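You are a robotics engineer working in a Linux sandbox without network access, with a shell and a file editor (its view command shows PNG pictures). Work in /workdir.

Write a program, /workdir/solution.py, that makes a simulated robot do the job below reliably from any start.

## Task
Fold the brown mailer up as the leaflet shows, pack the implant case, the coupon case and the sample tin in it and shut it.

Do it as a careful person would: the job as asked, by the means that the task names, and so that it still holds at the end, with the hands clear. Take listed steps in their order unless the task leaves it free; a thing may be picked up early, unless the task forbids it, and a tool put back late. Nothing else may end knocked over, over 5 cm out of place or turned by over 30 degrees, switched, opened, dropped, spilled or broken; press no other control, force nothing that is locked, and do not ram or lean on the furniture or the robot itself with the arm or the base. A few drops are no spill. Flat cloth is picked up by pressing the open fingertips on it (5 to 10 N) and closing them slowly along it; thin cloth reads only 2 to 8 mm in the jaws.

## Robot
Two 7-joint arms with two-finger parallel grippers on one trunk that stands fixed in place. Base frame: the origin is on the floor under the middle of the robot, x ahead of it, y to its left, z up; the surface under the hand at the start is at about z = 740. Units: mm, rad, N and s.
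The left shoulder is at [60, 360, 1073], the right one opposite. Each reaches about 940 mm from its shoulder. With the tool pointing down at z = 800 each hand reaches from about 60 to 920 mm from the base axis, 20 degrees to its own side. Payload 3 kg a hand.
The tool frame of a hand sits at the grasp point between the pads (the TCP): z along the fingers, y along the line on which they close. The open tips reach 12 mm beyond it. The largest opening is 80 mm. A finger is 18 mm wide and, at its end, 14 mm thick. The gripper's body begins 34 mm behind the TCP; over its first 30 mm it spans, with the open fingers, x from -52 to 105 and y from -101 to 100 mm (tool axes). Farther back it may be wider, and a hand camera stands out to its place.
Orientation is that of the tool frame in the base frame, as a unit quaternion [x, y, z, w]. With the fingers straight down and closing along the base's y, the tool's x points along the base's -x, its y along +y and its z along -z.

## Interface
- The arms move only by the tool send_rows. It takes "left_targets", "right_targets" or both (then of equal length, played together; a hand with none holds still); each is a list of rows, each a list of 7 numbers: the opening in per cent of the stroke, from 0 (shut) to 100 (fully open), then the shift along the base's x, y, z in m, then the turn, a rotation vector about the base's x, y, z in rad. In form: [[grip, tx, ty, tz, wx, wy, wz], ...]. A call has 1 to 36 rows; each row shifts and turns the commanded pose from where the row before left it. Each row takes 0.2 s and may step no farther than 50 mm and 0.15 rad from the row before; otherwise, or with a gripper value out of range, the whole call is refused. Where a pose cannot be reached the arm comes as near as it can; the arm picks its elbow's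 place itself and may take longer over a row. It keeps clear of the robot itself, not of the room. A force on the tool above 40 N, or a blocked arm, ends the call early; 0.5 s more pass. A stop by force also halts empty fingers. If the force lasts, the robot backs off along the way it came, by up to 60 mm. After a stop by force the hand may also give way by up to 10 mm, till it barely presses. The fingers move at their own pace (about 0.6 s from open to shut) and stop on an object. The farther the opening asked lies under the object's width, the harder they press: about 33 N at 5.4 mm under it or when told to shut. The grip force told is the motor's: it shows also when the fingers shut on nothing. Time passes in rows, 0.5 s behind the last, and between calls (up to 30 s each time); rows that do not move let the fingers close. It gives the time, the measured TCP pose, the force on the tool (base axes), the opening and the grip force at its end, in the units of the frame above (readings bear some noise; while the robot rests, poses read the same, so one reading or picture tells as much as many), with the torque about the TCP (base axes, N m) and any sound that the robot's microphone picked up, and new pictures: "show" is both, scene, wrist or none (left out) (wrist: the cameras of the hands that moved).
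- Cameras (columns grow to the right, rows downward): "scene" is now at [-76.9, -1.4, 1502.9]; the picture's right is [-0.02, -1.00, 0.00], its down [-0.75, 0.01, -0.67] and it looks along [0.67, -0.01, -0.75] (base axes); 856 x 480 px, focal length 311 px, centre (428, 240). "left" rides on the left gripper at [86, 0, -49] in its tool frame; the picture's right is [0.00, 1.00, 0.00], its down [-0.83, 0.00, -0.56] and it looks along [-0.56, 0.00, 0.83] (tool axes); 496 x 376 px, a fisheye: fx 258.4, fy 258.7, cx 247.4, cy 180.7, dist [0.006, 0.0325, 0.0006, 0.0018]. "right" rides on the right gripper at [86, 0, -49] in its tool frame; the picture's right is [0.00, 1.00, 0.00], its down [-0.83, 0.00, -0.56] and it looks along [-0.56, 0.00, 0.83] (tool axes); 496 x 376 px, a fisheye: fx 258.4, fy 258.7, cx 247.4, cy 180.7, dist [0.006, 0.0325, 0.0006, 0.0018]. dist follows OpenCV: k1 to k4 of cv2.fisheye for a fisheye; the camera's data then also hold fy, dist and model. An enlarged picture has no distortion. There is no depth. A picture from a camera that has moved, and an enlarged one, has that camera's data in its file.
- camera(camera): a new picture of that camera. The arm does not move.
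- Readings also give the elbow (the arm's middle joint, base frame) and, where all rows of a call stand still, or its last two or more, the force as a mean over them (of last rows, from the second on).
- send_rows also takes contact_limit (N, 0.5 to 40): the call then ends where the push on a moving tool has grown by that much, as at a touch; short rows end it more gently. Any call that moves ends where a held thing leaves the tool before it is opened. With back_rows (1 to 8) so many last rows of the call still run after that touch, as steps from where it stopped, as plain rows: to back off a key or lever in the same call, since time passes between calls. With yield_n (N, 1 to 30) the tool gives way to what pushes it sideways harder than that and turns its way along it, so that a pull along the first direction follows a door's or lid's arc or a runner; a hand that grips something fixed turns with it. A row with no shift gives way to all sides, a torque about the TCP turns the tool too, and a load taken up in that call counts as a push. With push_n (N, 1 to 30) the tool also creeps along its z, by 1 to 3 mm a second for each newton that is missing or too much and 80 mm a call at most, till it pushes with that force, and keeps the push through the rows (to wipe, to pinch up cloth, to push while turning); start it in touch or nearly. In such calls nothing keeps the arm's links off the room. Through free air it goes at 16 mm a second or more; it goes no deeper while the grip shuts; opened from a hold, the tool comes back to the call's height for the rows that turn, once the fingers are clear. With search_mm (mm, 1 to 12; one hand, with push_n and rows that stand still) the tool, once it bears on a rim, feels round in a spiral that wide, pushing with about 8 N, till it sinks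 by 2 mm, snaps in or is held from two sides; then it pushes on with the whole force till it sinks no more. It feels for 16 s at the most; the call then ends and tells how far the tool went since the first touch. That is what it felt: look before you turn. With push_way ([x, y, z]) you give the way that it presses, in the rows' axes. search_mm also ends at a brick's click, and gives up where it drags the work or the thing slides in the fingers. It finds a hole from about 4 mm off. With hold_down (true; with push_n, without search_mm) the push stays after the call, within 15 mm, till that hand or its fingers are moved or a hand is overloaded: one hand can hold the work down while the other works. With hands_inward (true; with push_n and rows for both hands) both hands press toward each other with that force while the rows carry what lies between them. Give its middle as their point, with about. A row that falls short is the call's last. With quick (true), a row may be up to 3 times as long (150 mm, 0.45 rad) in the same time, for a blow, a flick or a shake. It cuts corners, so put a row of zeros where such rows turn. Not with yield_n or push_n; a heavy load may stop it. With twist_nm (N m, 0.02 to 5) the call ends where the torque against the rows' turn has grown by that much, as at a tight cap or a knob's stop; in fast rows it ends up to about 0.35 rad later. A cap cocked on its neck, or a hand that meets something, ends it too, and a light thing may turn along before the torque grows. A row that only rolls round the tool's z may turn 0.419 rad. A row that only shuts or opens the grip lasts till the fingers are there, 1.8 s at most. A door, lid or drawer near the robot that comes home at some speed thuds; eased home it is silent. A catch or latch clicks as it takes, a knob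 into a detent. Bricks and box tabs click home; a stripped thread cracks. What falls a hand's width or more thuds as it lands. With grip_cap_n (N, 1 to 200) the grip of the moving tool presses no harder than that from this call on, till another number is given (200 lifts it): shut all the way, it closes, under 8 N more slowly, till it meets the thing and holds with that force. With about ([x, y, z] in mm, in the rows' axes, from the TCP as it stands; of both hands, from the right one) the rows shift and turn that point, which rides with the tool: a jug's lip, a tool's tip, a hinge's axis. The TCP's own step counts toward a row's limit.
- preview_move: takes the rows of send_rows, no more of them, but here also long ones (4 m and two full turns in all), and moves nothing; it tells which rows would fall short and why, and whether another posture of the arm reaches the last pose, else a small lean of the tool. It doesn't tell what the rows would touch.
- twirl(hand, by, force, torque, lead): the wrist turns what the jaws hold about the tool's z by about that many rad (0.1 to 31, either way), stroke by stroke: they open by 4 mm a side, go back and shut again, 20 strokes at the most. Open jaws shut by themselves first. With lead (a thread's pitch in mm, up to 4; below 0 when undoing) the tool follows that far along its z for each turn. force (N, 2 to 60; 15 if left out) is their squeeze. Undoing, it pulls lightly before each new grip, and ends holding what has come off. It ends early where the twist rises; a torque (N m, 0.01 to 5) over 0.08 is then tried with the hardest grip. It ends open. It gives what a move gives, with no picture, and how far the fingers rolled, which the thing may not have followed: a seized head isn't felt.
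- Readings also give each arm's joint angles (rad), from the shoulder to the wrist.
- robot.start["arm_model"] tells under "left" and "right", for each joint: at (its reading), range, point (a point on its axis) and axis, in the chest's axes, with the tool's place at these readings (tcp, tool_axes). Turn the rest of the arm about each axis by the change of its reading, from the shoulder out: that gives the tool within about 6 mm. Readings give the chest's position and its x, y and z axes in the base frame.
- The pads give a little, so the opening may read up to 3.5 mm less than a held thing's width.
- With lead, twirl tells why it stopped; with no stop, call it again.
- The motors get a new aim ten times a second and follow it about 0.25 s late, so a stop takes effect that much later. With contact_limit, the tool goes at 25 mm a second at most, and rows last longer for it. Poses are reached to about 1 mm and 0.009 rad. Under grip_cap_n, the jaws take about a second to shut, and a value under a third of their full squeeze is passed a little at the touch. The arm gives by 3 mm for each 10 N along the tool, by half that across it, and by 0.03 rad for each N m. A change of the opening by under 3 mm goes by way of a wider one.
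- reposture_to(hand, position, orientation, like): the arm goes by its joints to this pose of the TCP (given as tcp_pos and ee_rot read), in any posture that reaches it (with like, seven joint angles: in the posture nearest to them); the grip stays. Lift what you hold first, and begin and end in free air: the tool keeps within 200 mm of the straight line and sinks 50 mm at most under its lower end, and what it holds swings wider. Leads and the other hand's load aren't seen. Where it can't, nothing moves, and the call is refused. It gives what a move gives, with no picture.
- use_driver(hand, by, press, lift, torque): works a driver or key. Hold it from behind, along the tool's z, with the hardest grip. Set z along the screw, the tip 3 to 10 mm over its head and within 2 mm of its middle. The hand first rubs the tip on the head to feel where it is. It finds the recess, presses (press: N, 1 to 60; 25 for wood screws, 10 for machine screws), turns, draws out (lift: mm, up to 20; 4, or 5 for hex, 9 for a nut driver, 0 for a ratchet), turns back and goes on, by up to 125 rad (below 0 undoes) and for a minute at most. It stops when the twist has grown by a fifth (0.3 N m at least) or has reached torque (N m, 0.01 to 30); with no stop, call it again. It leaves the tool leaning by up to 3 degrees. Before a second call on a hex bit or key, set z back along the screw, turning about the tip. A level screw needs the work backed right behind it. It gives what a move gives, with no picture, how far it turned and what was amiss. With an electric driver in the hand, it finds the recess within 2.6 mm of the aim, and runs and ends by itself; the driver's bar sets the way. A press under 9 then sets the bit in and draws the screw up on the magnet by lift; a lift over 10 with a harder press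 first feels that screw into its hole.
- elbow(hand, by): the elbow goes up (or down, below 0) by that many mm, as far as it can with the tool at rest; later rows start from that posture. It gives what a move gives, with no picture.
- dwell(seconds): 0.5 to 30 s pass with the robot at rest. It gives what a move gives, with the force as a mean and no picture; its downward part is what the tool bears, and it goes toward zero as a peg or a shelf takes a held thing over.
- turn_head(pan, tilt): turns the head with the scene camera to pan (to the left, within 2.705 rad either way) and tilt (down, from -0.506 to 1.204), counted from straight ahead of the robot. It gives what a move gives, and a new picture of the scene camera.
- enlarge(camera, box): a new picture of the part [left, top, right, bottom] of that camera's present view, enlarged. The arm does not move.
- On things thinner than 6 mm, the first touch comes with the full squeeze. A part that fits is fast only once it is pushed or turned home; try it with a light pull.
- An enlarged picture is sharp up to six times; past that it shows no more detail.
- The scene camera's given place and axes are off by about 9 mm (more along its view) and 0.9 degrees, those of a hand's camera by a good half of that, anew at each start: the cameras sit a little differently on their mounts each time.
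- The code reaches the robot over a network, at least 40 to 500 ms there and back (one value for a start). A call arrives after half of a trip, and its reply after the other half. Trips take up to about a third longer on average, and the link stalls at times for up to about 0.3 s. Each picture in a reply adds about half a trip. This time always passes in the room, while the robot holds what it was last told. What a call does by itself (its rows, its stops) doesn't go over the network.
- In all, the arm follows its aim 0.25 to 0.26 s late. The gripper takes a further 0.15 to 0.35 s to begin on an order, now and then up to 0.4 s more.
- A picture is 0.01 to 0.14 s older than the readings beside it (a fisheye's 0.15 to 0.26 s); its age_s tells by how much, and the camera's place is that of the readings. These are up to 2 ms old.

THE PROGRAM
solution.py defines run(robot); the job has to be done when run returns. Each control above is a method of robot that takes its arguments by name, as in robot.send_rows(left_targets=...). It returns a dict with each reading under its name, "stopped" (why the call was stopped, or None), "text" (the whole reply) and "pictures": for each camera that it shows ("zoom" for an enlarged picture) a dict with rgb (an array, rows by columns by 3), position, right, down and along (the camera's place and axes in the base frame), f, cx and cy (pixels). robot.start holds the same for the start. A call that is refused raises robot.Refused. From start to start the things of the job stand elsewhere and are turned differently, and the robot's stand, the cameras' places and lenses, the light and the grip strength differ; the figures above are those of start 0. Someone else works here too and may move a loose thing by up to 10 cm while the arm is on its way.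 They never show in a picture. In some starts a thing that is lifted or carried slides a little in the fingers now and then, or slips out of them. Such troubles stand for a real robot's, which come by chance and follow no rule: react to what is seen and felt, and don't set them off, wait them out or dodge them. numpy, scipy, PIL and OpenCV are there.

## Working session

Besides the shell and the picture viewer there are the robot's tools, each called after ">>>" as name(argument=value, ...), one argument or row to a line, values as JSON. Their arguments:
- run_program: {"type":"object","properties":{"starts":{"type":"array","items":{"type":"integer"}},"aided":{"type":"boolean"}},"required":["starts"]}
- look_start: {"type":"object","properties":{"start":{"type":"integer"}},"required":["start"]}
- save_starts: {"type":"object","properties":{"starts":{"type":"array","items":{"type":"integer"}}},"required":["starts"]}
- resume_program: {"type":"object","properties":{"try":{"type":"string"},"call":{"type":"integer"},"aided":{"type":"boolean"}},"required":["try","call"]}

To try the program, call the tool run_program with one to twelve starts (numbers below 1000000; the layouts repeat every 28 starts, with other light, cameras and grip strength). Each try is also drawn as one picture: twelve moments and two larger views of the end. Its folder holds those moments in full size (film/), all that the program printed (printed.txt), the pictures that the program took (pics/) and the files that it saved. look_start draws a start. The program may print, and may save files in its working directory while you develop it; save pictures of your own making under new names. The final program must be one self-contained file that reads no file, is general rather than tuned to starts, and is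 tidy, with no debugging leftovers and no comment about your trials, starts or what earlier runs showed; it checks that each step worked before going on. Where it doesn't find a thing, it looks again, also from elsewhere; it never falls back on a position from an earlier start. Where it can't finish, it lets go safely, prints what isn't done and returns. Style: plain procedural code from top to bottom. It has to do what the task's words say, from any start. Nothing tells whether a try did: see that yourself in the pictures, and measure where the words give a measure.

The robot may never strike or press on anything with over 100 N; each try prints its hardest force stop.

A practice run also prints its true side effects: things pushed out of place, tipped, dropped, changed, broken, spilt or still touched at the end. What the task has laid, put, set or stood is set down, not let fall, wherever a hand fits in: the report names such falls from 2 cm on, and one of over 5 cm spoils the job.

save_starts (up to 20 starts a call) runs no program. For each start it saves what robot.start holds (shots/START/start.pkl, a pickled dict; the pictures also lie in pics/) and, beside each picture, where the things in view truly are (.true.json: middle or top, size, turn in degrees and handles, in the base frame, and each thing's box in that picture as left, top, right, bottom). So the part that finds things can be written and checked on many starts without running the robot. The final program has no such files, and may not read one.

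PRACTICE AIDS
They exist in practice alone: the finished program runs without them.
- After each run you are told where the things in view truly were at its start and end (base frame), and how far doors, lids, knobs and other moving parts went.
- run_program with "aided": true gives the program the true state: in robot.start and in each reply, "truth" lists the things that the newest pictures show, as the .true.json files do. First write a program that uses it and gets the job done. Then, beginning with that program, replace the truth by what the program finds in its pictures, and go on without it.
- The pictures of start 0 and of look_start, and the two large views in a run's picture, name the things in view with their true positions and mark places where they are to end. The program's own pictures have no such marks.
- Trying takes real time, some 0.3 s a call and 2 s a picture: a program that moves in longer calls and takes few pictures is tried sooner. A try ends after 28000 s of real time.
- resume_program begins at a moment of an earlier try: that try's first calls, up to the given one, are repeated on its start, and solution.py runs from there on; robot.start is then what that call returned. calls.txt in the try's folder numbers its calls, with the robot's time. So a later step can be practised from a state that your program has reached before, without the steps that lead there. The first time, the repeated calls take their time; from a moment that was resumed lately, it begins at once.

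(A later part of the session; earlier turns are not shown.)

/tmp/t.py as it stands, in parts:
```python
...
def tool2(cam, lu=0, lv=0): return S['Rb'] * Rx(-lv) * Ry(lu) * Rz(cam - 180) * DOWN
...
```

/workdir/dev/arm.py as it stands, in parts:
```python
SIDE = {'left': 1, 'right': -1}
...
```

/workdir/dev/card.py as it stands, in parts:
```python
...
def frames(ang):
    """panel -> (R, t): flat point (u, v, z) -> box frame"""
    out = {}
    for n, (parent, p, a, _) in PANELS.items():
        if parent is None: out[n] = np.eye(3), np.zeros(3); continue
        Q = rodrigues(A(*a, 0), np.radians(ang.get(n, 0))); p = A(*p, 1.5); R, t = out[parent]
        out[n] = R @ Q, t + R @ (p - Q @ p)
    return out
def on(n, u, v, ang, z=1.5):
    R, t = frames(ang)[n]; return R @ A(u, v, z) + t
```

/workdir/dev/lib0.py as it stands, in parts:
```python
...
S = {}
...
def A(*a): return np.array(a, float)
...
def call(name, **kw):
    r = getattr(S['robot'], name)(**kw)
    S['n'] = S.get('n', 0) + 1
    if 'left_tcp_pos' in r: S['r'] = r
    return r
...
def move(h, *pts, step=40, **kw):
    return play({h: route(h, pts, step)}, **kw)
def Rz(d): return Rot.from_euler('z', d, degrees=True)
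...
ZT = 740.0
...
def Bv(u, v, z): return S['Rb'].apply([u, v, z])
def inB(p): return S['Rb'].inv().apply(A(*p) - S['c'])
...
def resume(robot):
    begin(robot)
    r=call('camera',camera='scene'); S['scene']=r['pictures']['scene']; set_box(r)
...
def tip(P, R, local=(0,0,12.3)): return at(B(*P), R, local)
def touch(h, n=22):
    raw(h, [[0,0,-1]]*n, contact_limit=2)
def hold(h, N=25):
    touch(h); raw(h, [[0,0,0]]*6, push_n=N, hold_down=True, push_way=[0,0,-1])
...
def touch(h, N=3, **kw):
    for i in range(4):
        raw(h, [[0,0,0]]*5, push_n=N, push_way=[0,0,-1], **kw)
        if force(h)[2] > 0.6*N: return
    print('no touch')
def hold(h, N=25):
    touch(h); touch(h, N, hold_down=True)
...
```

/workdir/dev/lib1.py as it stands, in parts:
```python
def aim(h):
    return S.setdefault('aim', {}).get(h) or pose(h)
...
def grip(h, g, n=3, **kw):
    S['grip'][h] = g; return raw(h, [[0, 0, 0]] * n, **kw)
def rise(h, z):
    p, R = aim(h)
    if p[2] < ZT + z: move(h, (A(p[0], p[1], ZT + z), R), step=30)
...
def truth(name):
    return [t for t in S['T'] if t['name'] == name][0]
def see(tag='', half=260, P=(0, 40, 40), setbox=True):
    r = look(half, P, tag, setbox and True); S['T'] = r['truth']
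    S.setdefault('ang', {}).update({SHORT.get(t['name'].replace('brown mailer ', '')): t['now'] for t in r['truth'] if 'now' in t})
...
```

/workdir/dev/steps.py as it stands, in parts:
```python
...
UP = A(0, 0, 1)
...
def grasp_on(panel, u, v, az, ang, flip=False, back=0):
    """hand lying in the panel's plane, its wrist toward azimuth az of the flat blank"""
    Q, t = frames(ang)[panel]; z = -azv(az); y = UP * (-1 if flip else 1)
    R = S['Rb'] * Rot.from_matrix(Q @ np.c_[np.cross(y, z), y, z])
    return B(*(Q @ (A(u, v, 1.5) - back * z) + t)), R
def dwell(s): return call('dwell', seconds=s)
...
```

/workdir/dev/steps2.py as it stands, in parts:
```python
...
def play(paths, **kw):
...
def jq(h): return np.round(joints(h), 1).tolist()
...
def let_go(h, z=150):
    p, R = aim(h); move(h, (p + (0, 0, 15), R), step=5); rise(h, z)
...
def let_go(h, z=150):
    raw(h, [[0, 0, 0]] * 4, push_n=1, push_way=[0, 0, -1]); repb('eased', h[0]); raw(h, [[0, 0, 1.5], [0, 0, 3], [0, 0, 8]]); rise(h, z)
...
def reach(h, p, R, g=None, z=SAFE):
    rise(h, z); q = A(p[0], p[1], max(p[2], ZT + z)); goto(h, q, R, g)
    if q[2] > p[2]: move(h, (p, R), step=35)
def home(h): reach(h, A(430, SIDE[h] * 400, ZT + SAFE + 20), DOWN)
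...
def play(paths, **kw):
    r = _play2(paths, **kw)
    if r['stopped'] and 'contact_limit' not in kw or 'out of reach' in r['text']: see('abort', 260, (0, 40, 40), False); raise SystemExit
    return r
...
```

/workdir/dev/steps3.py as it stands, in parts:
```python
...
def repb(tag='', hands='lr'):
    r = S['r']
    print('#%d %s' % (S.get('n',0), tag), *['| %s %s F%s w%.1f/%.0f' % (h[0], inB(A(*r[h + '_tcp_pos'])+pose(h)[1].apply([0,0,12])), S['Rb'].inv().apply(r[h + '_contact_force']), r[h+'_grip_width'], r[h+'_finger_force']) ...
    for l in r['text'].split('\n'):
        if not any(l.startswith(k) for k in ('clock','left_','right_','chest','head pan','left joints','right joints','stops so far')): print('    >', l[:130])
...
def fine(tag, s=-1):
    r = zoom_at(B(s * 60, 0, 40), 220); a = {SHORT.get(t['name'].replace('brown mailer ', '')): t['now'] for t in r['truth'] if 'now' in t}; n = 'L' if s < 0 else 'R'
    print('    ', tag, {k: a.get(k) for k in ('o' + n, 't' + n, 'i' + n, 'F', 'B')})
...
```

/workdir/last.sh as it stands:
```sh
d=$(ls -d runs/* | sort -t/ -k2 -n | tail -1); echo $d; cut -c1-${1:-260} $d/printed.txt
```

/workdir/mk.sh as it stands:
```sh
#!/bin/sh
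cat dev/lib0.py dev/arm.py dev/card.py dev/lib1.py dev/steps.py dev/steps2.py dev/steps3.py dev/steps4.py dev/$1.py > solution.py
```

```bash
cd /workdir
cat >> dev/steps4.py <<'E'
def pack(h, name, u, v, cam, width, depth=10, z=27.5):
    see('', 500, (0, 0, 0), False); t = truth(name); H = t['size'][2]
    R1 = tool2(cam); y1 = R1.apply([0, 1, 0]); a1 = np.degrees(np.arctan2(y1[1], y1[0]))
    d = 0 if 'tin' in name else (t['yaw'] + 90 - a1 + 90) % 180 - 90
    R = Rz(d) * R1; p = A(*t['centre'][:2], ZT + H - depth + 12.3)
    reach(h, p + (0, 0, 60), R, 100); move(h, (p, R), step=20); f0 = call('dwell', seconds=3)[h + '_contact_force'][2]; grip(h, 0, 4)
    move(h, (p + (0, 0, 15), R), step=8); f1 = call('dwell', seconds=3)[h + '_contact_force'][2]; repb('weight %.2f' % (f0 - f1), h[0])
    move(h, (p + (0, 0, 100), R), (tip((u, v, 115), R1), R1), step=25); move(h, (tip((u, v, z + 10), R1), R1), step=15); move(h, (tip((u, v, z), R1), R1), step=4); repb('low', h[0]); see('', 220, (0, 0, 40), False)
    grip(h, min(100, (width + 10) / 0.8), 3); rise(h, 150); see('in', 220, (0, 0, 40), True)
    print([(t['name'], inB(t['centre']), t['yaw'], t['tilt']) for t in S['T'] if 'mailer' not in t['name']])
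E
cat > dev/e49.py <<'E'
def run(robot):
    resume(robot); S['grip']={'left':60,'right':45}
    for h in ('left',):
        s = -SIDE[h]; R = tool2(0 if s > 0 else 180)
        reach(h, tip((s * 80, 0, 100), R), R, 60); move(h, (tip((s * 80, 0, 80), R), R), step=10); hold(h, 25); repb('pressed'); fine('', s)
        let_go(h); fine('', s); home(h)
    pack('right', 'coupon case', -28, 4, -90, 44)
    pack('right', 'sample tin', 32, 4, -90, 52); home('right')
    pack('left', 'implant case', 0, 0, 180, 54, 11, 29); home('left'); see('', 220, (0, 0, 40), True)
E
./mk.sh e49
```

```text
(no output)
```

>>> resume_program(
  try="081_start13",
  call=277,
  aided=true,
)

```text
start 13: the program ran to its end; ended at 558 s after 70 calls; force stops 0; side effects: none; picture: runs/082_start13/film.png
truly, at the start (base frame, mm): brown mailer middle [507.0, 42.0, 741.0], turned -115.0 degrees; implant case middle [521.0, 401.0, 749.0], turned -108.0 degrees; brown mailer inside top [511.0, 40.0, 743.0], turned -115.0 degrees; coupon case middle [466.0, -266.0, 748.0], turned -75.0 degrees; sample tin middle [633.0, -331.0, 749.0], turned -96.0 degrees; brown mailer left wall top middle [577.0, 193.0, 741.0], turned to -0.0 degrees (shut 90.0, open 0.0); brown mailer left inner wall middle [592.0, 226.0, 741.0], turned to -0.0 degrees (shut 90.0, open 0.0); brown mailer left outer wall middle [561.0, 158.0, 741.0], turned to -0.0 degrees (shut 90.0, open 0.0); brown mailer left back ear middle [631.0, 109.0, 741.0], turned to 0.0 degrees (shut 90.0, open 0.0); brown mailer left front ear middle [478.0, 180.0, 741.0], turned to -0.0 degrees (shut 90.0, open 0.0); brown mailer left lid wing middle [706.0, 68.0, 741.0], turned to 0.0 degrees (shut 90.0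, open 0.0); brown mailer right lid wing middle [616.0, -127.0, 741.0], turned to 0.0 degrees (shut 90.0, open 0.0); brown mailer back wall middle [585.0, 6.0, 741.0], turned to -0.0 degrees (shut 90.0, open 0.0); brown mailer front wall middle [429.0, 78.0, 741.0], turned to 0.0 degrees (shut 90.0, open 0.0); brown mailer lid middle [662.0, -30.0, 741.0], turned to -0.0 degrees (shut 90.0, open 0.0); brown mailer right back ear middle [536.0, -96.0, 741.0], turned to 0.0 degrees (shut 90.0, open 0.0)
truly, at the end (base frame, mm): brown mailer middle [498.0, 3.0, 741.0], turned -92.0 degrees; implant case middle [500.0, 2.0, 770.0], turned -92.0 degrees; brown mailer inside top [502.0, 3.0, 743.0], turned -92.0 degrees; coupon case middle [503.0, 32.0, 751.0], turned -2.0 degrees; sample tin middle [500.0, -26.0, 752.0], turned -96.0 degrees; brown mailer left wall top middle [500.0, 93.0, 811.0], turned to 86.0 degrees (shut 90.0, open 0.0); brown mailer right wall top middle [495.0, -87.0, 811.0], turned to 83.6 degrees (shut 90.0, open 0.0); brown mailer right lid wing middle [600.0, -107.0, 831.0], turned to -0.0 degrees (shut 90.0, open 0.0); brown mailer left front ear middle [467.0, 94.0, 777.0], turned to 89.4 degrees (shut 90.0, open 0.0); brown mailer left lid wing middle [607.0, 107.0, 831.0], turned to -0.4 degrees (shut 90.0, open 0.0); brown mailer left outer wall middle [501.0, 97.0, 776.0], turned to 89.5 degrees (shut 90.0, open 0.0); brown mailer right front ear middle [461.0, -86.0, 777.0], turned to 89.4 degrees (shut 90.0, open 0.0); brown mailer right outer wall middle [495.0, -90.0, 776.0], turned to 89.5 degrees (shut 90.0, open 0.0); brown mailer left inner wall middle [500.0, 90.0, 777.0], turned to 93.4 degrees (shut 90.0, open 0.0); brown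 mailer right inner wall middle [495.0, -83.0, 778.0], turned to 95.8 degrees (shut 90.0, open 0.0); brown mailer left back ear middle [534.0, 92.0, 777.0], turned to 89.4 degrees (shut 90.0, open 0.0)
truly, parts that move: brown mailer left wall top turns from 90 (shut) to 0 (open) degrees: -0 at the start, -0 to 98.3 on the way, 86 at the end; brown mailer left inner wall turns from 90 (shut) to 0 (open) degrees: -0 at the start, -0 to 110.3 on the way, 93.4 at the end; brown mailer left outer wall turns from 90 (shut) to 0 (open) degrees: -0 at the start, -0 to 90.3 on the way, 89.5 at the end; brown mailer left back ear turns from 90 (shut) to 0 (open) degrees: 0 at the start, 0 to 90 on the way, 89.4 at the end; brown mailer left front ear turns from 90 (shut) to 0 (open) degrees: -0 at the start, -0 to 92.9 on the way, 89.4 at the end; brown mailer left lid wing turns from 90 (shut) to 0 (open) degrees: 0 at the start, -0.4 to 0 on the way, -0.4 at the end; brown mailer right lid wing turns from 90 (shut) to 0 (open) degrees: 0 at the start, 0 to 0 on the way, -0 at the end; brown mailer back wall turns from 90 (shut) to 0 (open) degrees: -0 at the start, -0 to 89.8 on the way, 82.2 at the end
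#8 pressed | l [-77.3   1.4  70.7] F[-1.4 -4.7 24.8] w47.7/0 | r [208.6   0.4 158.9] F[-0.5  0.4 -1.1] w36.6/0
      {'oL': 90.3, 'tL': 94.3, 'iL': 85.5, 'F': 85.9, 'B': 86.9}
#10 eased | l [-78.4   1.2  71.9] F[ 0.4 -0.1  1.8] w48.4/0
      {'oL': 89.6, 'tL': 94.3, 'iL': 85.1, 'F': 85.9, 'B': 86.9}
     #16 ang: tR=84 oR=90 iR=96 eRB=89 eRF=89 Lid=-50 B=87 F=86 T=1 tL=94 box [0. 0. 1.] yaw -92 tilt 0
#25 weight -0.70 | r [282.1 -25.1  22.9] F[-1.  -0.3 -0.6] w43.1/42
#28 low | r [-27.5   4.8  27.8] F[-1.   0.5 -1. ] w43.1/41
     #29 ang: B=87 iL=85 F=86 oL=90 eLB=89 tL=94 eLF=89 Lid=-50 iR=96 eRB=89 oR=90 box [0. 0. 1.] yaw -92 tilt 0
    in #32 ang: tL=94 Lid=-50 B=87 iL=85 F=86 oL=90 eLB=89 eLF=89 tR=84 T=1 box [0. 0. 1.] yaw -92 tilt 0
[('implant case', array([-394.6,   10.2,    9. ]), -108.0, 0), ('coupon case', array([-28.2,   5. ,  11. ]), -2.0, 0), ('sample tin', array([333. , 147.7,   9. ]), -96.0, 0)]
     #33 ang: tL=94 Lid=-50 B=87 iL=85 F=86 oL=90 eLB=89 eLF=89 tR=84 T=1 box [0. 0. 1.] yaw -92 tilt 0
#42 weight 0.00 | r [331.9 148.   23.2] F[-0.3  0.7 -0.1] w50.1/42
#45 low | r [33.1  4.  28.5] F[-0.1  0.3 -0.6] w50.1/42
     #46 ang: iR=96 B=87 oR=90 eRB=89 tR=84 F=86 eRF=89 Lid=-50 iL=85 eLB=89 oL=90 box [0. 0. 1.] yaw -92 tilt 0
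    in #49 ang: tR=84 Lid=-50 B=87 iR=96 F=86 oR=90 eRB=89 eRF=89 tL=94 T=1 box [4.  0.1 1. ] yaw -92 tilt 0
[('implant case', array([-398.6,   10.1,    9. ]), -108.0, 0), ('coupon case', array([-28.2,   4. ,  11. ]), -1.0, 0), ('sample tin', array([29.9,  4. , 12. ]), -96.0, 0)]
     #52 ang: tL=94 tR=84 eLF=89 oL=90 eRF=89 oR=90 iL=85 iR=96 eLB=89 box [0. 0. 1.] yaw -92 tilt 0
#60 weight 0.20 | l [-399.    10.3   21.2] F[-0.   0.7 -0.6] w53.8/42
#63 low | l [ 1.1  1.  29.7] F[1.5 0.2 0.7] w53.8/42
     #64 ang: B=87 F=86 iR=96 iL=85 oR=90 tR=84 eRB=89 oL=90 eRF=89 tL=94 eLB=89 box [0. 0. 2.] yaw -92 tilt 0
    in #67 ang: tL=86 tR=84 Lid=-57 B=82 F=82 iL=93 iR=96 oL=90 oR=90 eLF=89 eLB=89 box [-0.  1.  1.] yaw -92 tilt 0
[('implant case', array([ 0.9,  2. , 30. ]), -92.0, 1), ('coupon case', array([-29.2,   4. ,  11. ]), -2.0, 0), ('sample tin', array([28.9,  3. , 12. ]), -96.0, 0)]
     #70 ang: tL=86 tR=84 eLF=89 oL=90 eRF=89 oR=90 iL=93 iR=96 eLB=89 box [0. 0. 1.] yaw -92 tilt 0
```

```bash
cd /workdir
cat >> dev/steps4.py <<'E'
def lid_ang(e): return {'B': 87, 'Lid': e - 87}
def corner(e, back=0): return grasp_on('Lid', -85, 205, 140, lid_ang(e), True, back)
def wing_pose(s, e, u, n, w=56, ask=None, r=60, az=20):
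    """front pad at n above the lid's mid plane, fingertip at u"""
    Q, t = frames(lid_ang(e))['Lid']; z = -A(s * np.cos(np.radians(az)), np.sin(np.radians(az)), 0); y = UP * -s
    R = S['Rb'] * Rot.from_matrix(Q @ np.c_[np.cross(y, z), y, z])
    return tip(Q @ A(s * u, 120.5 + r, 1.5 + n - w / 2) + t, R), R, (w if ask is None else ask) / 0.8
def wing_flat(h, e):
    s = -SIDE[h]; W = lambda *a, **k: wing_pose(s, e, *a, **k)
    p, R, g = W(175, -34); print('cam', R.apply([1, 0, 0])); reach(h, p, R, g); print(jq(h)); move(h, W(120, -34), step=20)
    arc = [W(82 + 40 * np.cos(t), 40 * np.sin(t) - 14) for t in np.radians(np.arange(-20, 91, 8))]
    play({h: arc}); repb('90'); see('', 240, (0, 40, 110), False)
    play({h: [W(u, 26) for u in (78, 73, 68, 63, 58)]}); repb('135'); see('', 240, (0, 40, 110), False)
    play({h: [W(58, 1.5 + w / 2, w) for w in (48, 36, 24, 12)] + [W(58, 4.5, 6, 0)] * 4}); repb('flat'); see('', 240, (0, 40, 110), False)
def wing_free(h, e):
    s = -SIDE[h]; W = lambda *a, **k: wing_pose(s, e, *a, **k)
    play({h: [W(58, 4.5, 6, 50)] * 2 + [W(58, 26, 50)] * 2 + [W(u, 28, 50) for u in (66, 76, 90, 110, 140, 170)]}); see('free', 240, (0, 40, 110), False)
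def tuck_cage(e, T, lam, d=40, u=-5, w=None):
    ang = dict(lid_ang(e), T=T); PB = on('T', u, 220 + d, ang, 0); C = on('Lid', u, 220, ang, 0); r = A(0, np.cos(np.radians(e)), np.sin(np.radians(e)))
    c = A(0, np.cos(np.radians(lam)), np.sin(np.radians(lam))); k = np.linalg.solve(np.c_[c[1:], r[1:]], (C - PB)[1:])
    R = tool2(180, 0, -lam); PA = PB + k[0] * c; w = w or k[0] + 1
    return tip(PA - c * (w / 2 - 1), R), R, w / 0.8
def tuck_fold(h, e=90):
    R = tool2(180); C = on('Lid', -5, 220, lid_ang(e)); w = 42
    def W(T, d=42):
        t = np.radians(e + T); P = C + d * A(0, np.cos(t), np.sin(t)); k = 14 * np.clip((95 - T) / 15, 0, 1)
        return tip(P + (0, k + w / 2, 0), R), R, w / 0.8
    p, R, g = W(-25); reach(h, p + (0, 0, 50), R, g); move(h, W(-25), step=20)
    play({h: [W(T) for T in range(-15, 100, 8)] + [tuck_cage(e, T, 0) for T in (105, 110, 110)]}); repb('tuck'); see('', 240, (0, 40, 110), False)
def lid_shut(h):
    for es in ((94, 98, 102, 106, 110), (114, 118, 122, 126, 130, 134), (138, 142, 146, 150)):
        play({h: [tuck_cage(e, 110, (e - 90) / 3) for e in es]}); repb(str(es[-1]), h[0]); see('', 240, (0, 0, 80), False)
    play({h: [tuck_cage(e, T, 20, d) for e, T, d in ((153, 107, 34), (156, 104, 28), (159, 100, 24))]}); repb('159', h[0]); see('', 240, (0, 0, 80), False)
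    def P(e, lam):
        R = tool2(180, 0, -lam); return tip(on('Lid', -5, 195, lid_ang(e), 0), R, (0, 40 * np.sign(R.apply([0, 1, 0]) @ Bv(0, 1, 0)), 12.3)), R, 100
    play({h: [P(159, 15)] * 2 + [P(e, l) for e, l in ((162, 12), (165, 9), (168, 6), (171, 3), (174, 0), (177, 0))]}); repb('177', h[0]); see('', 240, (0, 0, 80), False)
    touch(h, 5); repb('pressed', h[0]); see('', 240, (0, 0, 80), False); rise(h, 200); see('free', 240, (0, 0, 80), False)
E
cat > dev/e50.py <<'E'
def run(robot):
    resume(robot); S['grip']={'left':60,'right':45}
    for h in ('right','left'):
        s = -SIDE[h]; R = tool2(0 if s > 0 else 180)
        reach(h, tip((s * 80, 0, 100), R), R, 60); move(h, (tip((s * 80, 0, 80), R), R), step=10); hold(h, 20); repb('pressed'); fine('', s)
        let_go(h); home(h)
    pack('left', 'implant case', -24, 4, -90, 52); home('left')
    pack('right', 'coupon case', 29, 4, -90, 42)
    pack('right', 'sample tin', -18, 4, -90, 50, 12, 29); home('right'); see('', 220, (0, 0, 40), True)
    reach('left', *corner(37, 110), 100); move('left', corner(37), step=20); grip('left', 0, 5); repb('pinched')
    play({'left': [corner(e) for e in np.linspace(40, 90, 14)]}); repb('up'); see('', 240, (0, 40, 110), False)
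    wing_flat('right', 90)
    grip('left', 60, 3); move('left', corner(90, 90), step=20)
    wing_flat('left', 90); wing_free('left', 90)
    tuck_fold('left'); wing_free('right', 90)
    lid_shut('left'); home('left'); home('right'); dwell(10); see('end', 200, (0, 0, 40), False)
E
./mk.sh e50
```

```text
(no output)
```

>>> resume_program(
  try="081_start13",
  call=277,
  aided=true,
)

```text
start 13: the program ran to its end; ended at 686 s after 142 calls; force stops 0; side effects: none; picture: runs/083_start13/film.png
truly, at the start (base frame, mm): brown mailer middle [507.0, 42.0, 741.0], turned -115.0 degrees; implant case middle [521.0, 401.0, 749.0], turned -108.0 degrees; brown mailer inside top [511.0, 40.0, 743.0], turned -115.0 degrees; coupon case middle [466.0, -266.0, 748.0], turned -75.0 degrees; sample tin middle [633.0, -331.0, 749.0], turned -96.0 degrees; brown mailer left wall top middle [577.0, 193.0, 741.0], turned to -0.0 degrees (shut 90.0, open 0.0); brown mailer left inner wall middle [592.0, 226.0, 741.0], turned to -0.0 degrees (shut 90.0, open 0.0); brown mailer left outer wall middle [561.0, 158.0, 741.0], turned to -0.0 degrees (shut 90.0, open 0.0); brown mailer left back ear middle [631.0, 109.0, 741.0], turned to 0.0 degrees (shut 90.0, open 0.0); brown mailer left front ear middle [478.0, 180.0, 741.0], turned to -0.0 degrees (shut 90.0, open 0.0); brown mailer left lid wing middle [706.0, 68.0, 741.0], turned to 0.0 degrees (shut 90.0, open 0.0); brown mailer right lid wing middle [616.0, -127.0, 741.0], turned to 0.0 degrees (shut 90.0, open 0.0); brown mailer back wall middle [585.0, 6.0, 741.0], turned to -0.0 degrees (shut 90.0, open 0.0); brown mailer front wall middle [429.0, 78.0, 741.0], turned to 0.0 degrees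 (shut 90.0, open 0.0); brown mailer lid middle [662.0, -30.0, 741.0], turned to -0.0 degrees (shut 90.0, open 0.0); brown mailer right back ear middle [536.0, -96.0, 741.0], turned to 0.0 degrees (shut 90.0, open 0.0)
truly, at the end (base frame, mm): brown mailer middle [504.0, 10.0, 741.0], turned -91.0 degrees; implant case middle [505.0, 35.0, 752.0], turned 180.0 degrees; brown mailer inside top [508.0, 10.0, 743.0], turned -91.0 degrees; coupon case middle [505.0, -19.0, 751.0], turned 0.0 degrees; sample tin middle [504.0, 28.0, 770.0], turned -95.0 degrees; brown mailer left wall top middle [506.0, 101.0, 810.0], turned to 92.8 degrees (shut 90.0, open 0.0); brown mailer left lid wing middle [504.0, 88.0, 830.0], turned to 101.0 degrees (shut 90.0, open 0.0); brown mailer left front ear middle [476.0, 101.0, 775.0], turned to 89.4 degrees (shut 90.0, open 0.0); brown mailer right wall top middle [502.0, -80.0, 810.0], turned to 92.7 degrees (shut 90.0, open 0.0); brown mailer left outer wall middle [506.0, 104.0, 776.0], turned to 89.6 degrees (shut 90.0, open 0.0); brown mailer right lid wing middle [501.0, -66.0, 831.0], turned to 103.1 degrees (shut 90.0, open 0.0); brown mailer left inner wall middle [505.0, 97.0, 777.0], turned to 86.6 degrees (shut 90.0, open 0.0); brown mailer right front ear middle [473.0, -79.0, 775.0], turned to 89.4 degrees (shut 90.0, open 0.0); brown mailer right outer wall middle [502.0, -83.0, 776.0], turned to 89.6 degrees (shut 90.0, open 0.0); brown mailer right inner wall middle [503.0, -76.0, 777.0], turned to 86.7 degrees (shut 90.0, open 0.0); brown mailer right back ear middle [531.0, -80.0, 774.0], turned to 89.5 degrees (shut 90.0, open 0.0)
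truly, parts that move: brown mailer left wall top turns from 90 (shut) to 0 (open) degrees: -0 at the start, -0 to 94.3 on the way, 92.8 at the end; brown mailer left inner wall turns from 90 (shut) to 0 (open) degrees: -0 at the start, -0 to 97.1 on the way, 86.6 at the end; brown mailer left outer wall turns from 90 (shut) to 0 (open) degrees: -0 at the start, -0 to 90.4 on the way, 89.6 at the end; brown mailer left back ear turns from 90 (shut) to 0 (open) degrees: 0 at the start, 0 to 90 on the way, 89.5 at the end; brown mailer left front ear turns from 90 (shut) to 0 (open) degrees: -0 at the start, -0 to 90 on the way, 89.4 at the end; brown mailer left lid wing turns from 90 (shut) to 0 (open) degrees: 0 at the start, -0.4 to 172 on the way, 101 at the end; brown mailer right lid wing turns from 90 (shut) to 0 (open) degrees: 0 at the start, 0 to 172 on the way, 103.1 at the end; brown mailer back wall turns from 90 (shut) to 0 (open) degrees: -0 at the start, -0 to 91.1 on the way, 91.1 at the end
7, 0.7, 2.1, 1.0, 1.0, 0.7]
#107 90 | l [-88.1  58.8 129.5] F[-1.7  1.6 -0.4] w56.3/0 | r [ 58.3  52.2 129.4] F[ 1.5 -0.8 -0.5] w5.0/42
     #108 ang: wR=172 wL=91 Lid=2 tL=94 tR=94 T=1 eLB=89 eRB=89 iR=85 oL=90 iL=85 box [-2. -0.  2.] yaw -93 tilt 0
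#109 135 | l [-58.2  57.6 130.1] F[-0.8 -0.4 -0.7] w56.5/0 | r [ 58.2  52.8 129.6] F[1.2 0.8 1. ] w5.0/42
     #110 ang: wR=172 wL=136 Lid=2 tL=94 tR=94 T=1 eRB=89 eLB=89 iR=85 iL=85 oR=90 box [-3.   1.9  2. ] yaw -94 tilt 0
#111 flat | l [-58.8  54.5 129.3] F[-1.9  0.9 -0.2] w6.1/17 | r [ 58.1  52.1 129.5] F[ 1.4 -1.9 -0.3] w5.0/42
     #112 ang: wL=172 wR=172 Lid=2 tL=94 tR=94 T=1 eRB=89 eLB=89 iL=85 iR=86 oL=90 box [-2. -0.  2.] yaw -92 tilt 0
    free #114 ang: wR=172 Lid=2 tR=94 T=1 eRB=89 wL=101 iR=86 oR=90 tL=94 B=87 eRF=90 box [-3.   0.9  2. ] yaw -93 tilt 0
#119 tuck | l [ -4.7  37.  159.2] F[-1.   1.1  2.1] w41.6/3 | r [ 57.8  52.7 129.3] F[ 1.6 -1.  -0.1] w4.9/42
     #120 ang: T=107 wR=172 Lid=3 tR=94 wL=101 eRB=89 iR=86 oR=90 B=87 eRF=90 tL=94 box [-3.   1.9  1. ] yaw -93 tilt 0
    free #122 ang: T=107 Lid=3 wL=101 wR=104 tR=94 B=87 tL=94 eRB=89 oR=90 iR=86 eLB=89 box [-3.   1.9  1. ] yaw -93 tilt 0
#123 110 | l [ -5.2   8.6 143. ] F[ 0.6 -0.6  2.3] w41.5/1
     #124 ang: T=106 Lid=24 wL=101 wR=103 tL=94 tR=94 B=87 F=86 eRB=89 oR=90 iL=85 box [-3.   1.9  1. ] yaw -93 tilt 0
#125 134 | l [ -6.1 -11.  113.9] F[-0.5 -1.6  0.5] w46.7/0
     #126 ang: T=96 Lid=50 wL=101 wR=103 F=86 tL=94 tR=94 B=88 iL=86 eLF=89 iR=86 box [-3.2  8.9  1. ] yaw -92 tilt 0
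#127 150 | l [ -5.8 -14.6  91.1] F[-0.3 -2.   3.8] w52.4/2
     #128 ang: T=88 Lid=67 F=88 wL=101 wR=103 tL=93 tR=93 B=88 eLF=89 iL=86 eRF=89 box [-3.2 13.9  1. ] yaw -91 tilt 0
#129 159 | l [ -4.8 -24.9  89.2] F[-0.1  0.2  1.8] w39.8/2
     #130 ang: T=80 Lid=70 F=88 wL=101 wR=103 tL=93 tR=93 eLF=89 eRF=89 B=91 iL=87 box [-3.2 12.9  1. ] yaw -91 tilt 0
#131 177 | l [ -5.1 -57.2  77.4] F[-1.9 -2.1  6.8] w79.5/0
     #132 ang: T=50 F=88 Lid=84 wL=101 wR=103 eLF=89 tL=93 eRF=89 tR=93 iL=87 iR=87 box [-3.1  5.9  1. ] yaw -91 tilt 0
#133 pressed | l [ -5.1 -57.3  77.4] F[-1.  -1.   4.8] w79.6/0
     #134 ang: T=49 F=88 Lid=84 wL=101 wR=103 eLF=89 tL=93 eRF=89 tR=93 iL=87 iR=87 box [-3.1  6.9  1. ] yaw -91 tilt 0
    free #136 ang: T=50 Lid=41 tR=93 wR=103 eRB=90 oR=90 wL=101 iR=87 eRF=89 F=88 tL=93 box [-3.1  5.9  1. ] yaw -91 tilt 0
    end #142 ang: tL=93 wL=101 eLF=89 tR=93 oL=90 wR=103 iL=87 eLB=90 eRF=89 oR=90 iR=87 box [-3.1  5.9  1. ] yaw -91 tilt 0
```

```bash
cd /workdir; ./last.sh 190 | sed -n 22,44p; ls runs/083_start13/pics | grep png | tail -22 | tr '\n' ' '; python3 mont.py 83 3 0.6 $(ls runs/083_start13/pics | grep png | tail -13 | cut -d_ -f1 | head -12)
```

```text
#75 low | r [-17.2   3.7  31.4] F[ 0.1  0.  -0.7] w50.5/42
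     #76 ang: B=87 F=86 iL=85 oL=90 tL=94 eLB=89 eLF=89 iR=85 Lid=-50 tR=94 eRB=89 box [0. 0. 1.] yaw -91 tilt 0
    in #79 ang: Lid=-50 tL=94 B=87 F=86 iL=85 tR=94 oL=90 eLB=89 eLF=89 T=1 box [0. 0. 1.] yaw -91 tilt 0
[('implant case', array([-25.1,   4.6,  12. ]), 179.0, 0), ('coupon case', array([28.9,  4.5, 11. ]), -1.0, 0), ('sample tin', array([-18.1,   3.7,  30. ]), -96.0, 0)]
     #82 ang: tL=94 tR=94 eLF=89 oL=90 iL=85 eRF=90 oR=90 eLB=89 iR=85 box [0. 0. 1.] yaw -91 tilt 0
#87 pinched | l [-74.  115.3 118. ] F[-0.7 -0.4  0.3] w2.7/42 | r [408.  -60.7 248.3] F[-0.3  1.4 -0.2] w60.4/0
#88 up | l [-77.2  55.2 147.5] F[-0.   1.  -0.9] w2.8/41 | r [408.  -60.7 248.2] F[-0.5 -0.5  0. ] w60.4/0
     #89 ang: Lid=3 T=1 tL=94 eLB=89 iL=85 oL=90 B=87 eLF=89 F=86 box [-2. -0.  2.] yaw -91 tilt 0
cam [0.  0.3 0.9]
[-0.7, 0.7, 0.7, 2.1, 1.1, 0.9, 0.7]
#94 90 | l [-77.9  55.2 147.6] F[-2.  -0.1  0.2] w2.8/42 | r [ 86.9  57.  131.1] F[ 1.8  0.1 -0.5] w56.5/0
     #95 ang: wR=82 wL=3 Lid=2 tR=94 T=1 tL=94 eRB=89 oR=90 iR=85 eLB=89 iL=85 box [-4.9 -4.1  2. ] yaw -93 tilt 0
#96 135 | l [-77.1  55.1 147.6] F[-2.5  0.9  0.6] w2.8/42 | r [ 57.8  56.5 130.1] F[ 0.6 -0.6 -0.6] w56.4/0
     #97 ang: wR=138 wL=1 Lid=2 tR=94 T=1 tL=94 eRB=89 iR=85 oR=90 B=87 eLB=89 box [-3.  -2.1  2. ] yaw -92 tilt 0
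#98 flat | l [-76.6  55.5 147.7] F[ 0.4  1.6 -1.2] w2.8/42 | r [ 57.7  51.9 129.6] F[-0.6 -1.6  0. ] w5.3/41
     #99 ang: wR=172 wL=1 Lid=2 tR=94 T=1 tL=94 eRB=89 iR=85 oR=90 B=87 eLB=89 box [-2. -1.  2.] yaw -92 tilt 0
cam [-0.  -0.3  0.9]
[-0.7, 0.7, 0.7, 2.1, 1.0, 1.0, 0.7]
#107 90 | l [-88.1  58.8 129.5] F[-1.7  1.6 -0.4] w56.3/0 | r [ 58.3  52.2 129.4] F[ 1.5 -0.8 -0.5] w5.0/42
     #108 ang: wR=172 wL=91 Lid=2 tL=94 tR=94 T=1 eLB=89 eRB=89 iR=85 oL=90 iL=85 box [-2. -0.  2.] yaw -93 tilt 0
#109 135 | l [-58.2  57.6 130.1] F[-0.8 -0.4 -0.7] w56.5/0 | r [ 58.2  52.8 129.6] F[1.2 0.8 1. ] w5.0/42
     #110 ang: wR=172 wL=136 Lid=2 tL=94 tR=94 T=1 eRB=89 eLB=89 iR=85 iL=85 oR=90 box [-3.   1.9  2. ] yaw -94 tilt 0
#111 flat | l [-58.8  54.5 129.3] F[-1.9  0.9 -0.2] w6.1/17 | r [ 58.1  52.1 129.5] F[ 1.4 -1.9 -0.3] w5.0/42
391_zoom.png 405_zoom.png 408_zoom.png 411_zoom.png 419_zoom.png 425_zoom.png 427_zoom.png 429_zoom.png 439_zoom.png 441_zoom.png 443_zoom.png 445_zoom.png 452_zoom.png 454_zoom.png 456_zoom.png 458_zoom.png 460_zoom.png 462_zoom.png 464_zoom.png 466_zoom.png 468_zoom.png 475_zoom.png (1539, 1152) 12
```

View /workdir/pics/m.png

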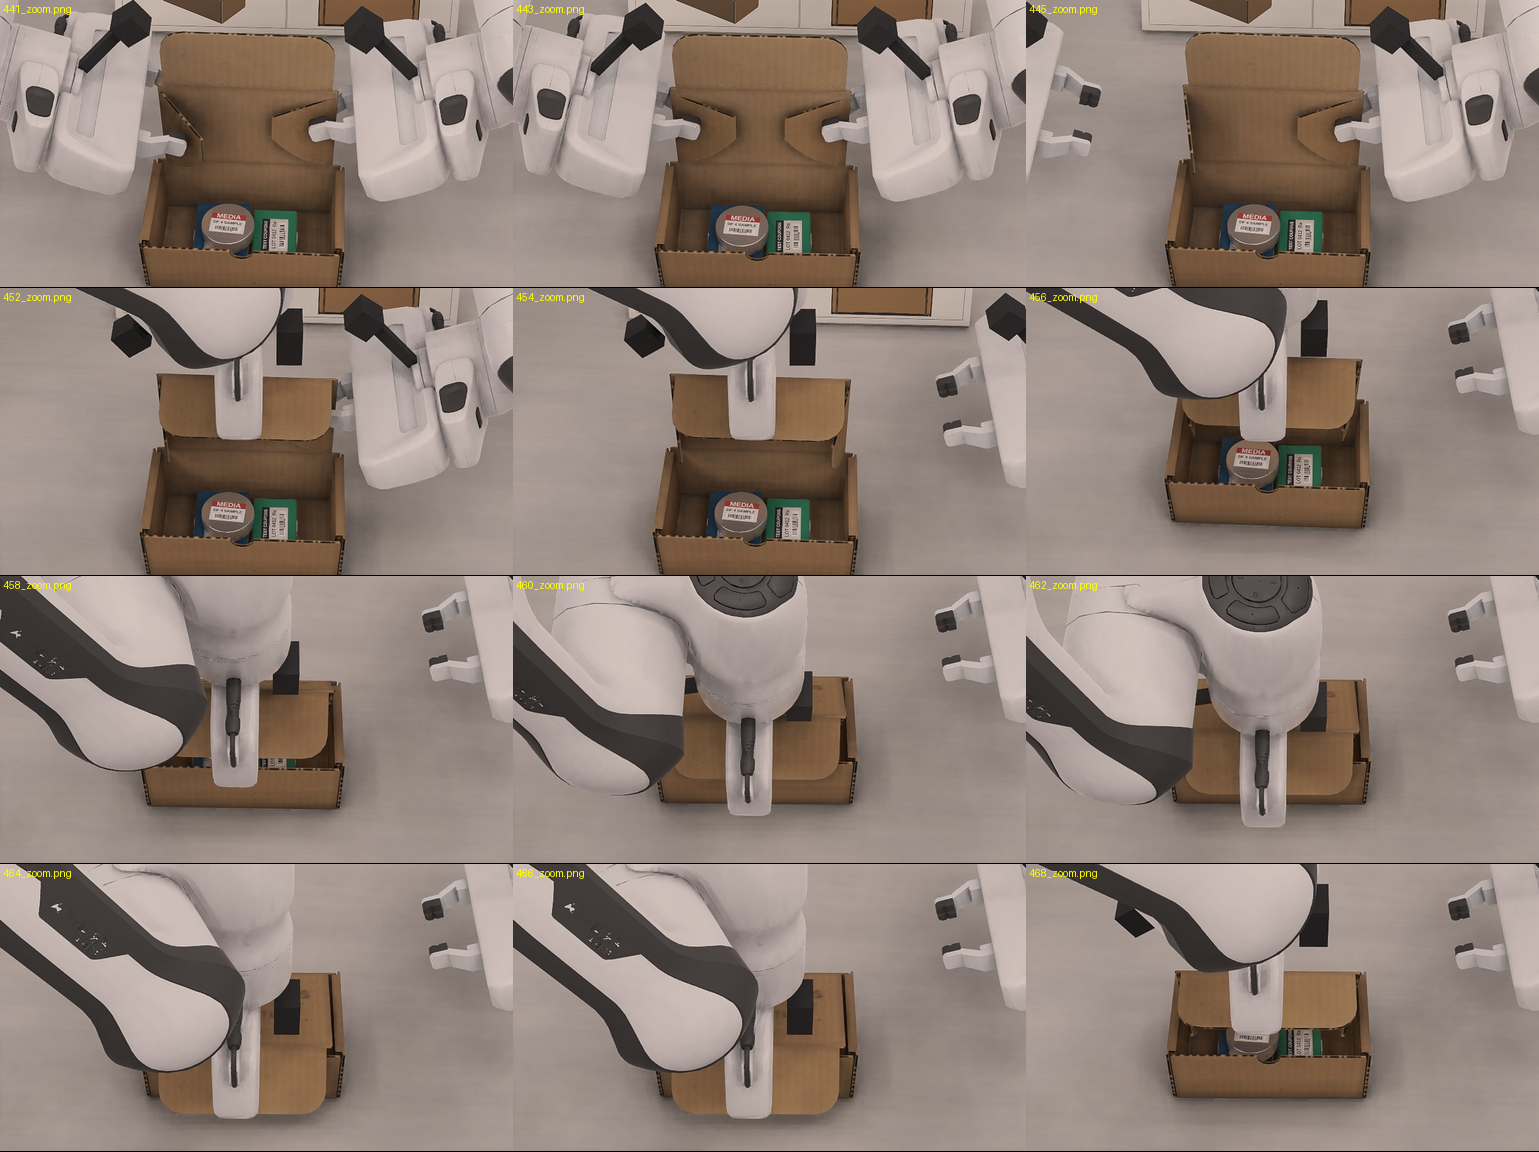

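```bash
cd /workdir
cat >> dev/steps4.py <<'E'
def wing_pose(s, e, u, n, w=56, ask=None, r=60, az=15, phi=0, d=0):
    """front pad at n above the lid's mid plane, fingertip at u"""
    Q, t = frames(lid_ang(e))['Lid']; f = np.radians(phi); o = A(s * np.cos(f), 0, np.sin(f)); b = A(-s * np.sin(f), 0, np.cos(f))
    z = -(o * np.cos(np.radians(az)) + A(0, np.sin(np.radians(az)), 0)); y = b * -s
    R = S['Rb'] * Rot.from_matrix(Q @ np.c_[np.cross(y, z), y, z])
    return tip(Q @ (A(s * u, 120.5 + r, 1.5 + n) - b * w / 2 + d * z) + t, R), R, (w if ask is None else ask) / 0.8
def wing_flat(h, e, last=0):
    s = -SIDE[h]; W = lambda *a, **k: wing_pose(s, e, *a, **k)
    p, R, g = W(175, -34); reach(h, p, R, g); move(h, W(120, -34), step=20)
    arc = [W(82 + 40 * np.cos(t), 40 * np.sin(t) - 14) for t in np.radians(np.arange(-20, 91, 8))]
    k = max(last, 6)
    play({h: arc + [W(u, 26) for u in (78, 73, 68, 63, 58)] + [W(58, 1.5 + w / 2, w) for w in (48, 36, 24, 16)] + [W(58, k - 1.5, k, last)] * 4}); repb('flat'); see('', 240, (0, 40, 110), False)
def unbend(h, e, to=62):
    s = -SIDE[h]
    def E(th, rho=61): t = np.radians(th); return wing_pose(s, e, 82 + rho * np.cos(t), rho * np.sin(t), 80, r=57, az=5, phi=55, d=14)
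    p, R, g = E(108, 75); back = R.apply([0, 0, -1])
    move(h, (p + 50 * back, R, g), (p, R), step=20)
    play({h: [E(106, 68), E(104, 63)] + [E(t, 60) for t in np.linspace(100, to, 8)]}); repb('unbent'); see('', 240, (0, 40, 110), False)
    play({h: [E(t, 62) for t in (70, 80, 90)] + [E(100, 70)]}); move(h, (p + 60 * back, R), step=20); see('free', 240, (0, 40, 110), False)
def tuck_fold(h, e=90, top=122):
    R = tool2(180); C = on('Lid', -5, 220, lid_ang(e)); w = 44
    def W(T, d=44):
        t = np.radians(e + T); P = C + d * A(0, np.cos(t), np.sin(t)); k = 14 * np.clip((95 - T) / 15, 0, 1)
        return tip(P + (0, k + w / 2, 0), R), R, w / 0.8
    p, R, g = W(-25); reach(h, p + (0, 0, 50), R, g); move(h, W(-25), step=20)
    play({h: [W(T) for T in range(-15, 100, 8)] + [tuck_cage(e, T, 0, 44) for T in (105, 112, 118, top, top)]}); repb('tuck'); see('', 240, (0, 40, 110), False)
def lid_shut(h, top=122):
    for es in ((94, 98, 102, 106, 110), (114, 118, 122, 126, 130, 134), (138, 142, 146, 150)):
        play({h: [tuck_cage(e, top + (112 - top) * (e - 90) / 55, (e - 90) / 3, 44 - max(0, e - 138) * 0.8) for e in es]}); repb(str(es[-1]), h[0]); see('', 240, (0, 0, 80), False)
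    play({h: [tuck_cage(e, T, 20, d) for e, T, d in ((153, 107, 31), (156, 104, 28), (159, 100, 24))]}); repb('159', h[0]); see('', 240, (0, 0, 80), False)
    def P(e, lam):
        R = tool2(180, 0, -lam); return tip(on('Lid', -5, 195, lid_ang(e), 0), R, (0, 40 * np.sign(R.apply([0, 1, 0]) @ Bv(0, 1, 0)), 12.3)), R, 100
    play({h: [P(159, 15)] * 2 + [P(e, l) for e, l in ((162, 12), (165, 9), (168, 6), (171, 3), (174, 0), (177, 0))]}); repb('177', h[0]); see('', 240, (0, 0, 80), False)
    play({h: [P(180, 0), P(182, 0)]}); repb('pressed', h[0]); see('', 240, (0, 0, 80), False); rise(h, 200); see('free', 240, (0, 0, 80), False)
E
cat > dev/e51.py <<'E'
def run(robot):
    resume(robot); S['grip']={'left':77.5,'right':75}
    reach('left', *corner(37, 110), 100); move('left', corner(37), step=20); grip('left', 0, 5); repb('pinched')
    play({'left': [corner(e) for e in np.linspace(40, 90, 14)]}); repb('up'); see('', 240, (0, 40, 110), True)
    wing_flat('right', 90)
    grip('left', 60, 3); move('left', corner(90, 90), step=20)
    wing_flat('left', 90, 12); wing_free('left', 90)
    tuck_fold('left'); wing_free('right', 90); unbend('right', 90); move('right', (aim('right')[0] + Bv(80, 0, 30), None))
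    lid_shut('left'); home('left'); home('right'); dwell(10); see('end', 200, (0, 0, 40), False)
    print([(t['name'], t['now']) for t in S['T'] if t['name'].endswith('lid')])
E
./mk.sh e51
```

```text
(no output)
```

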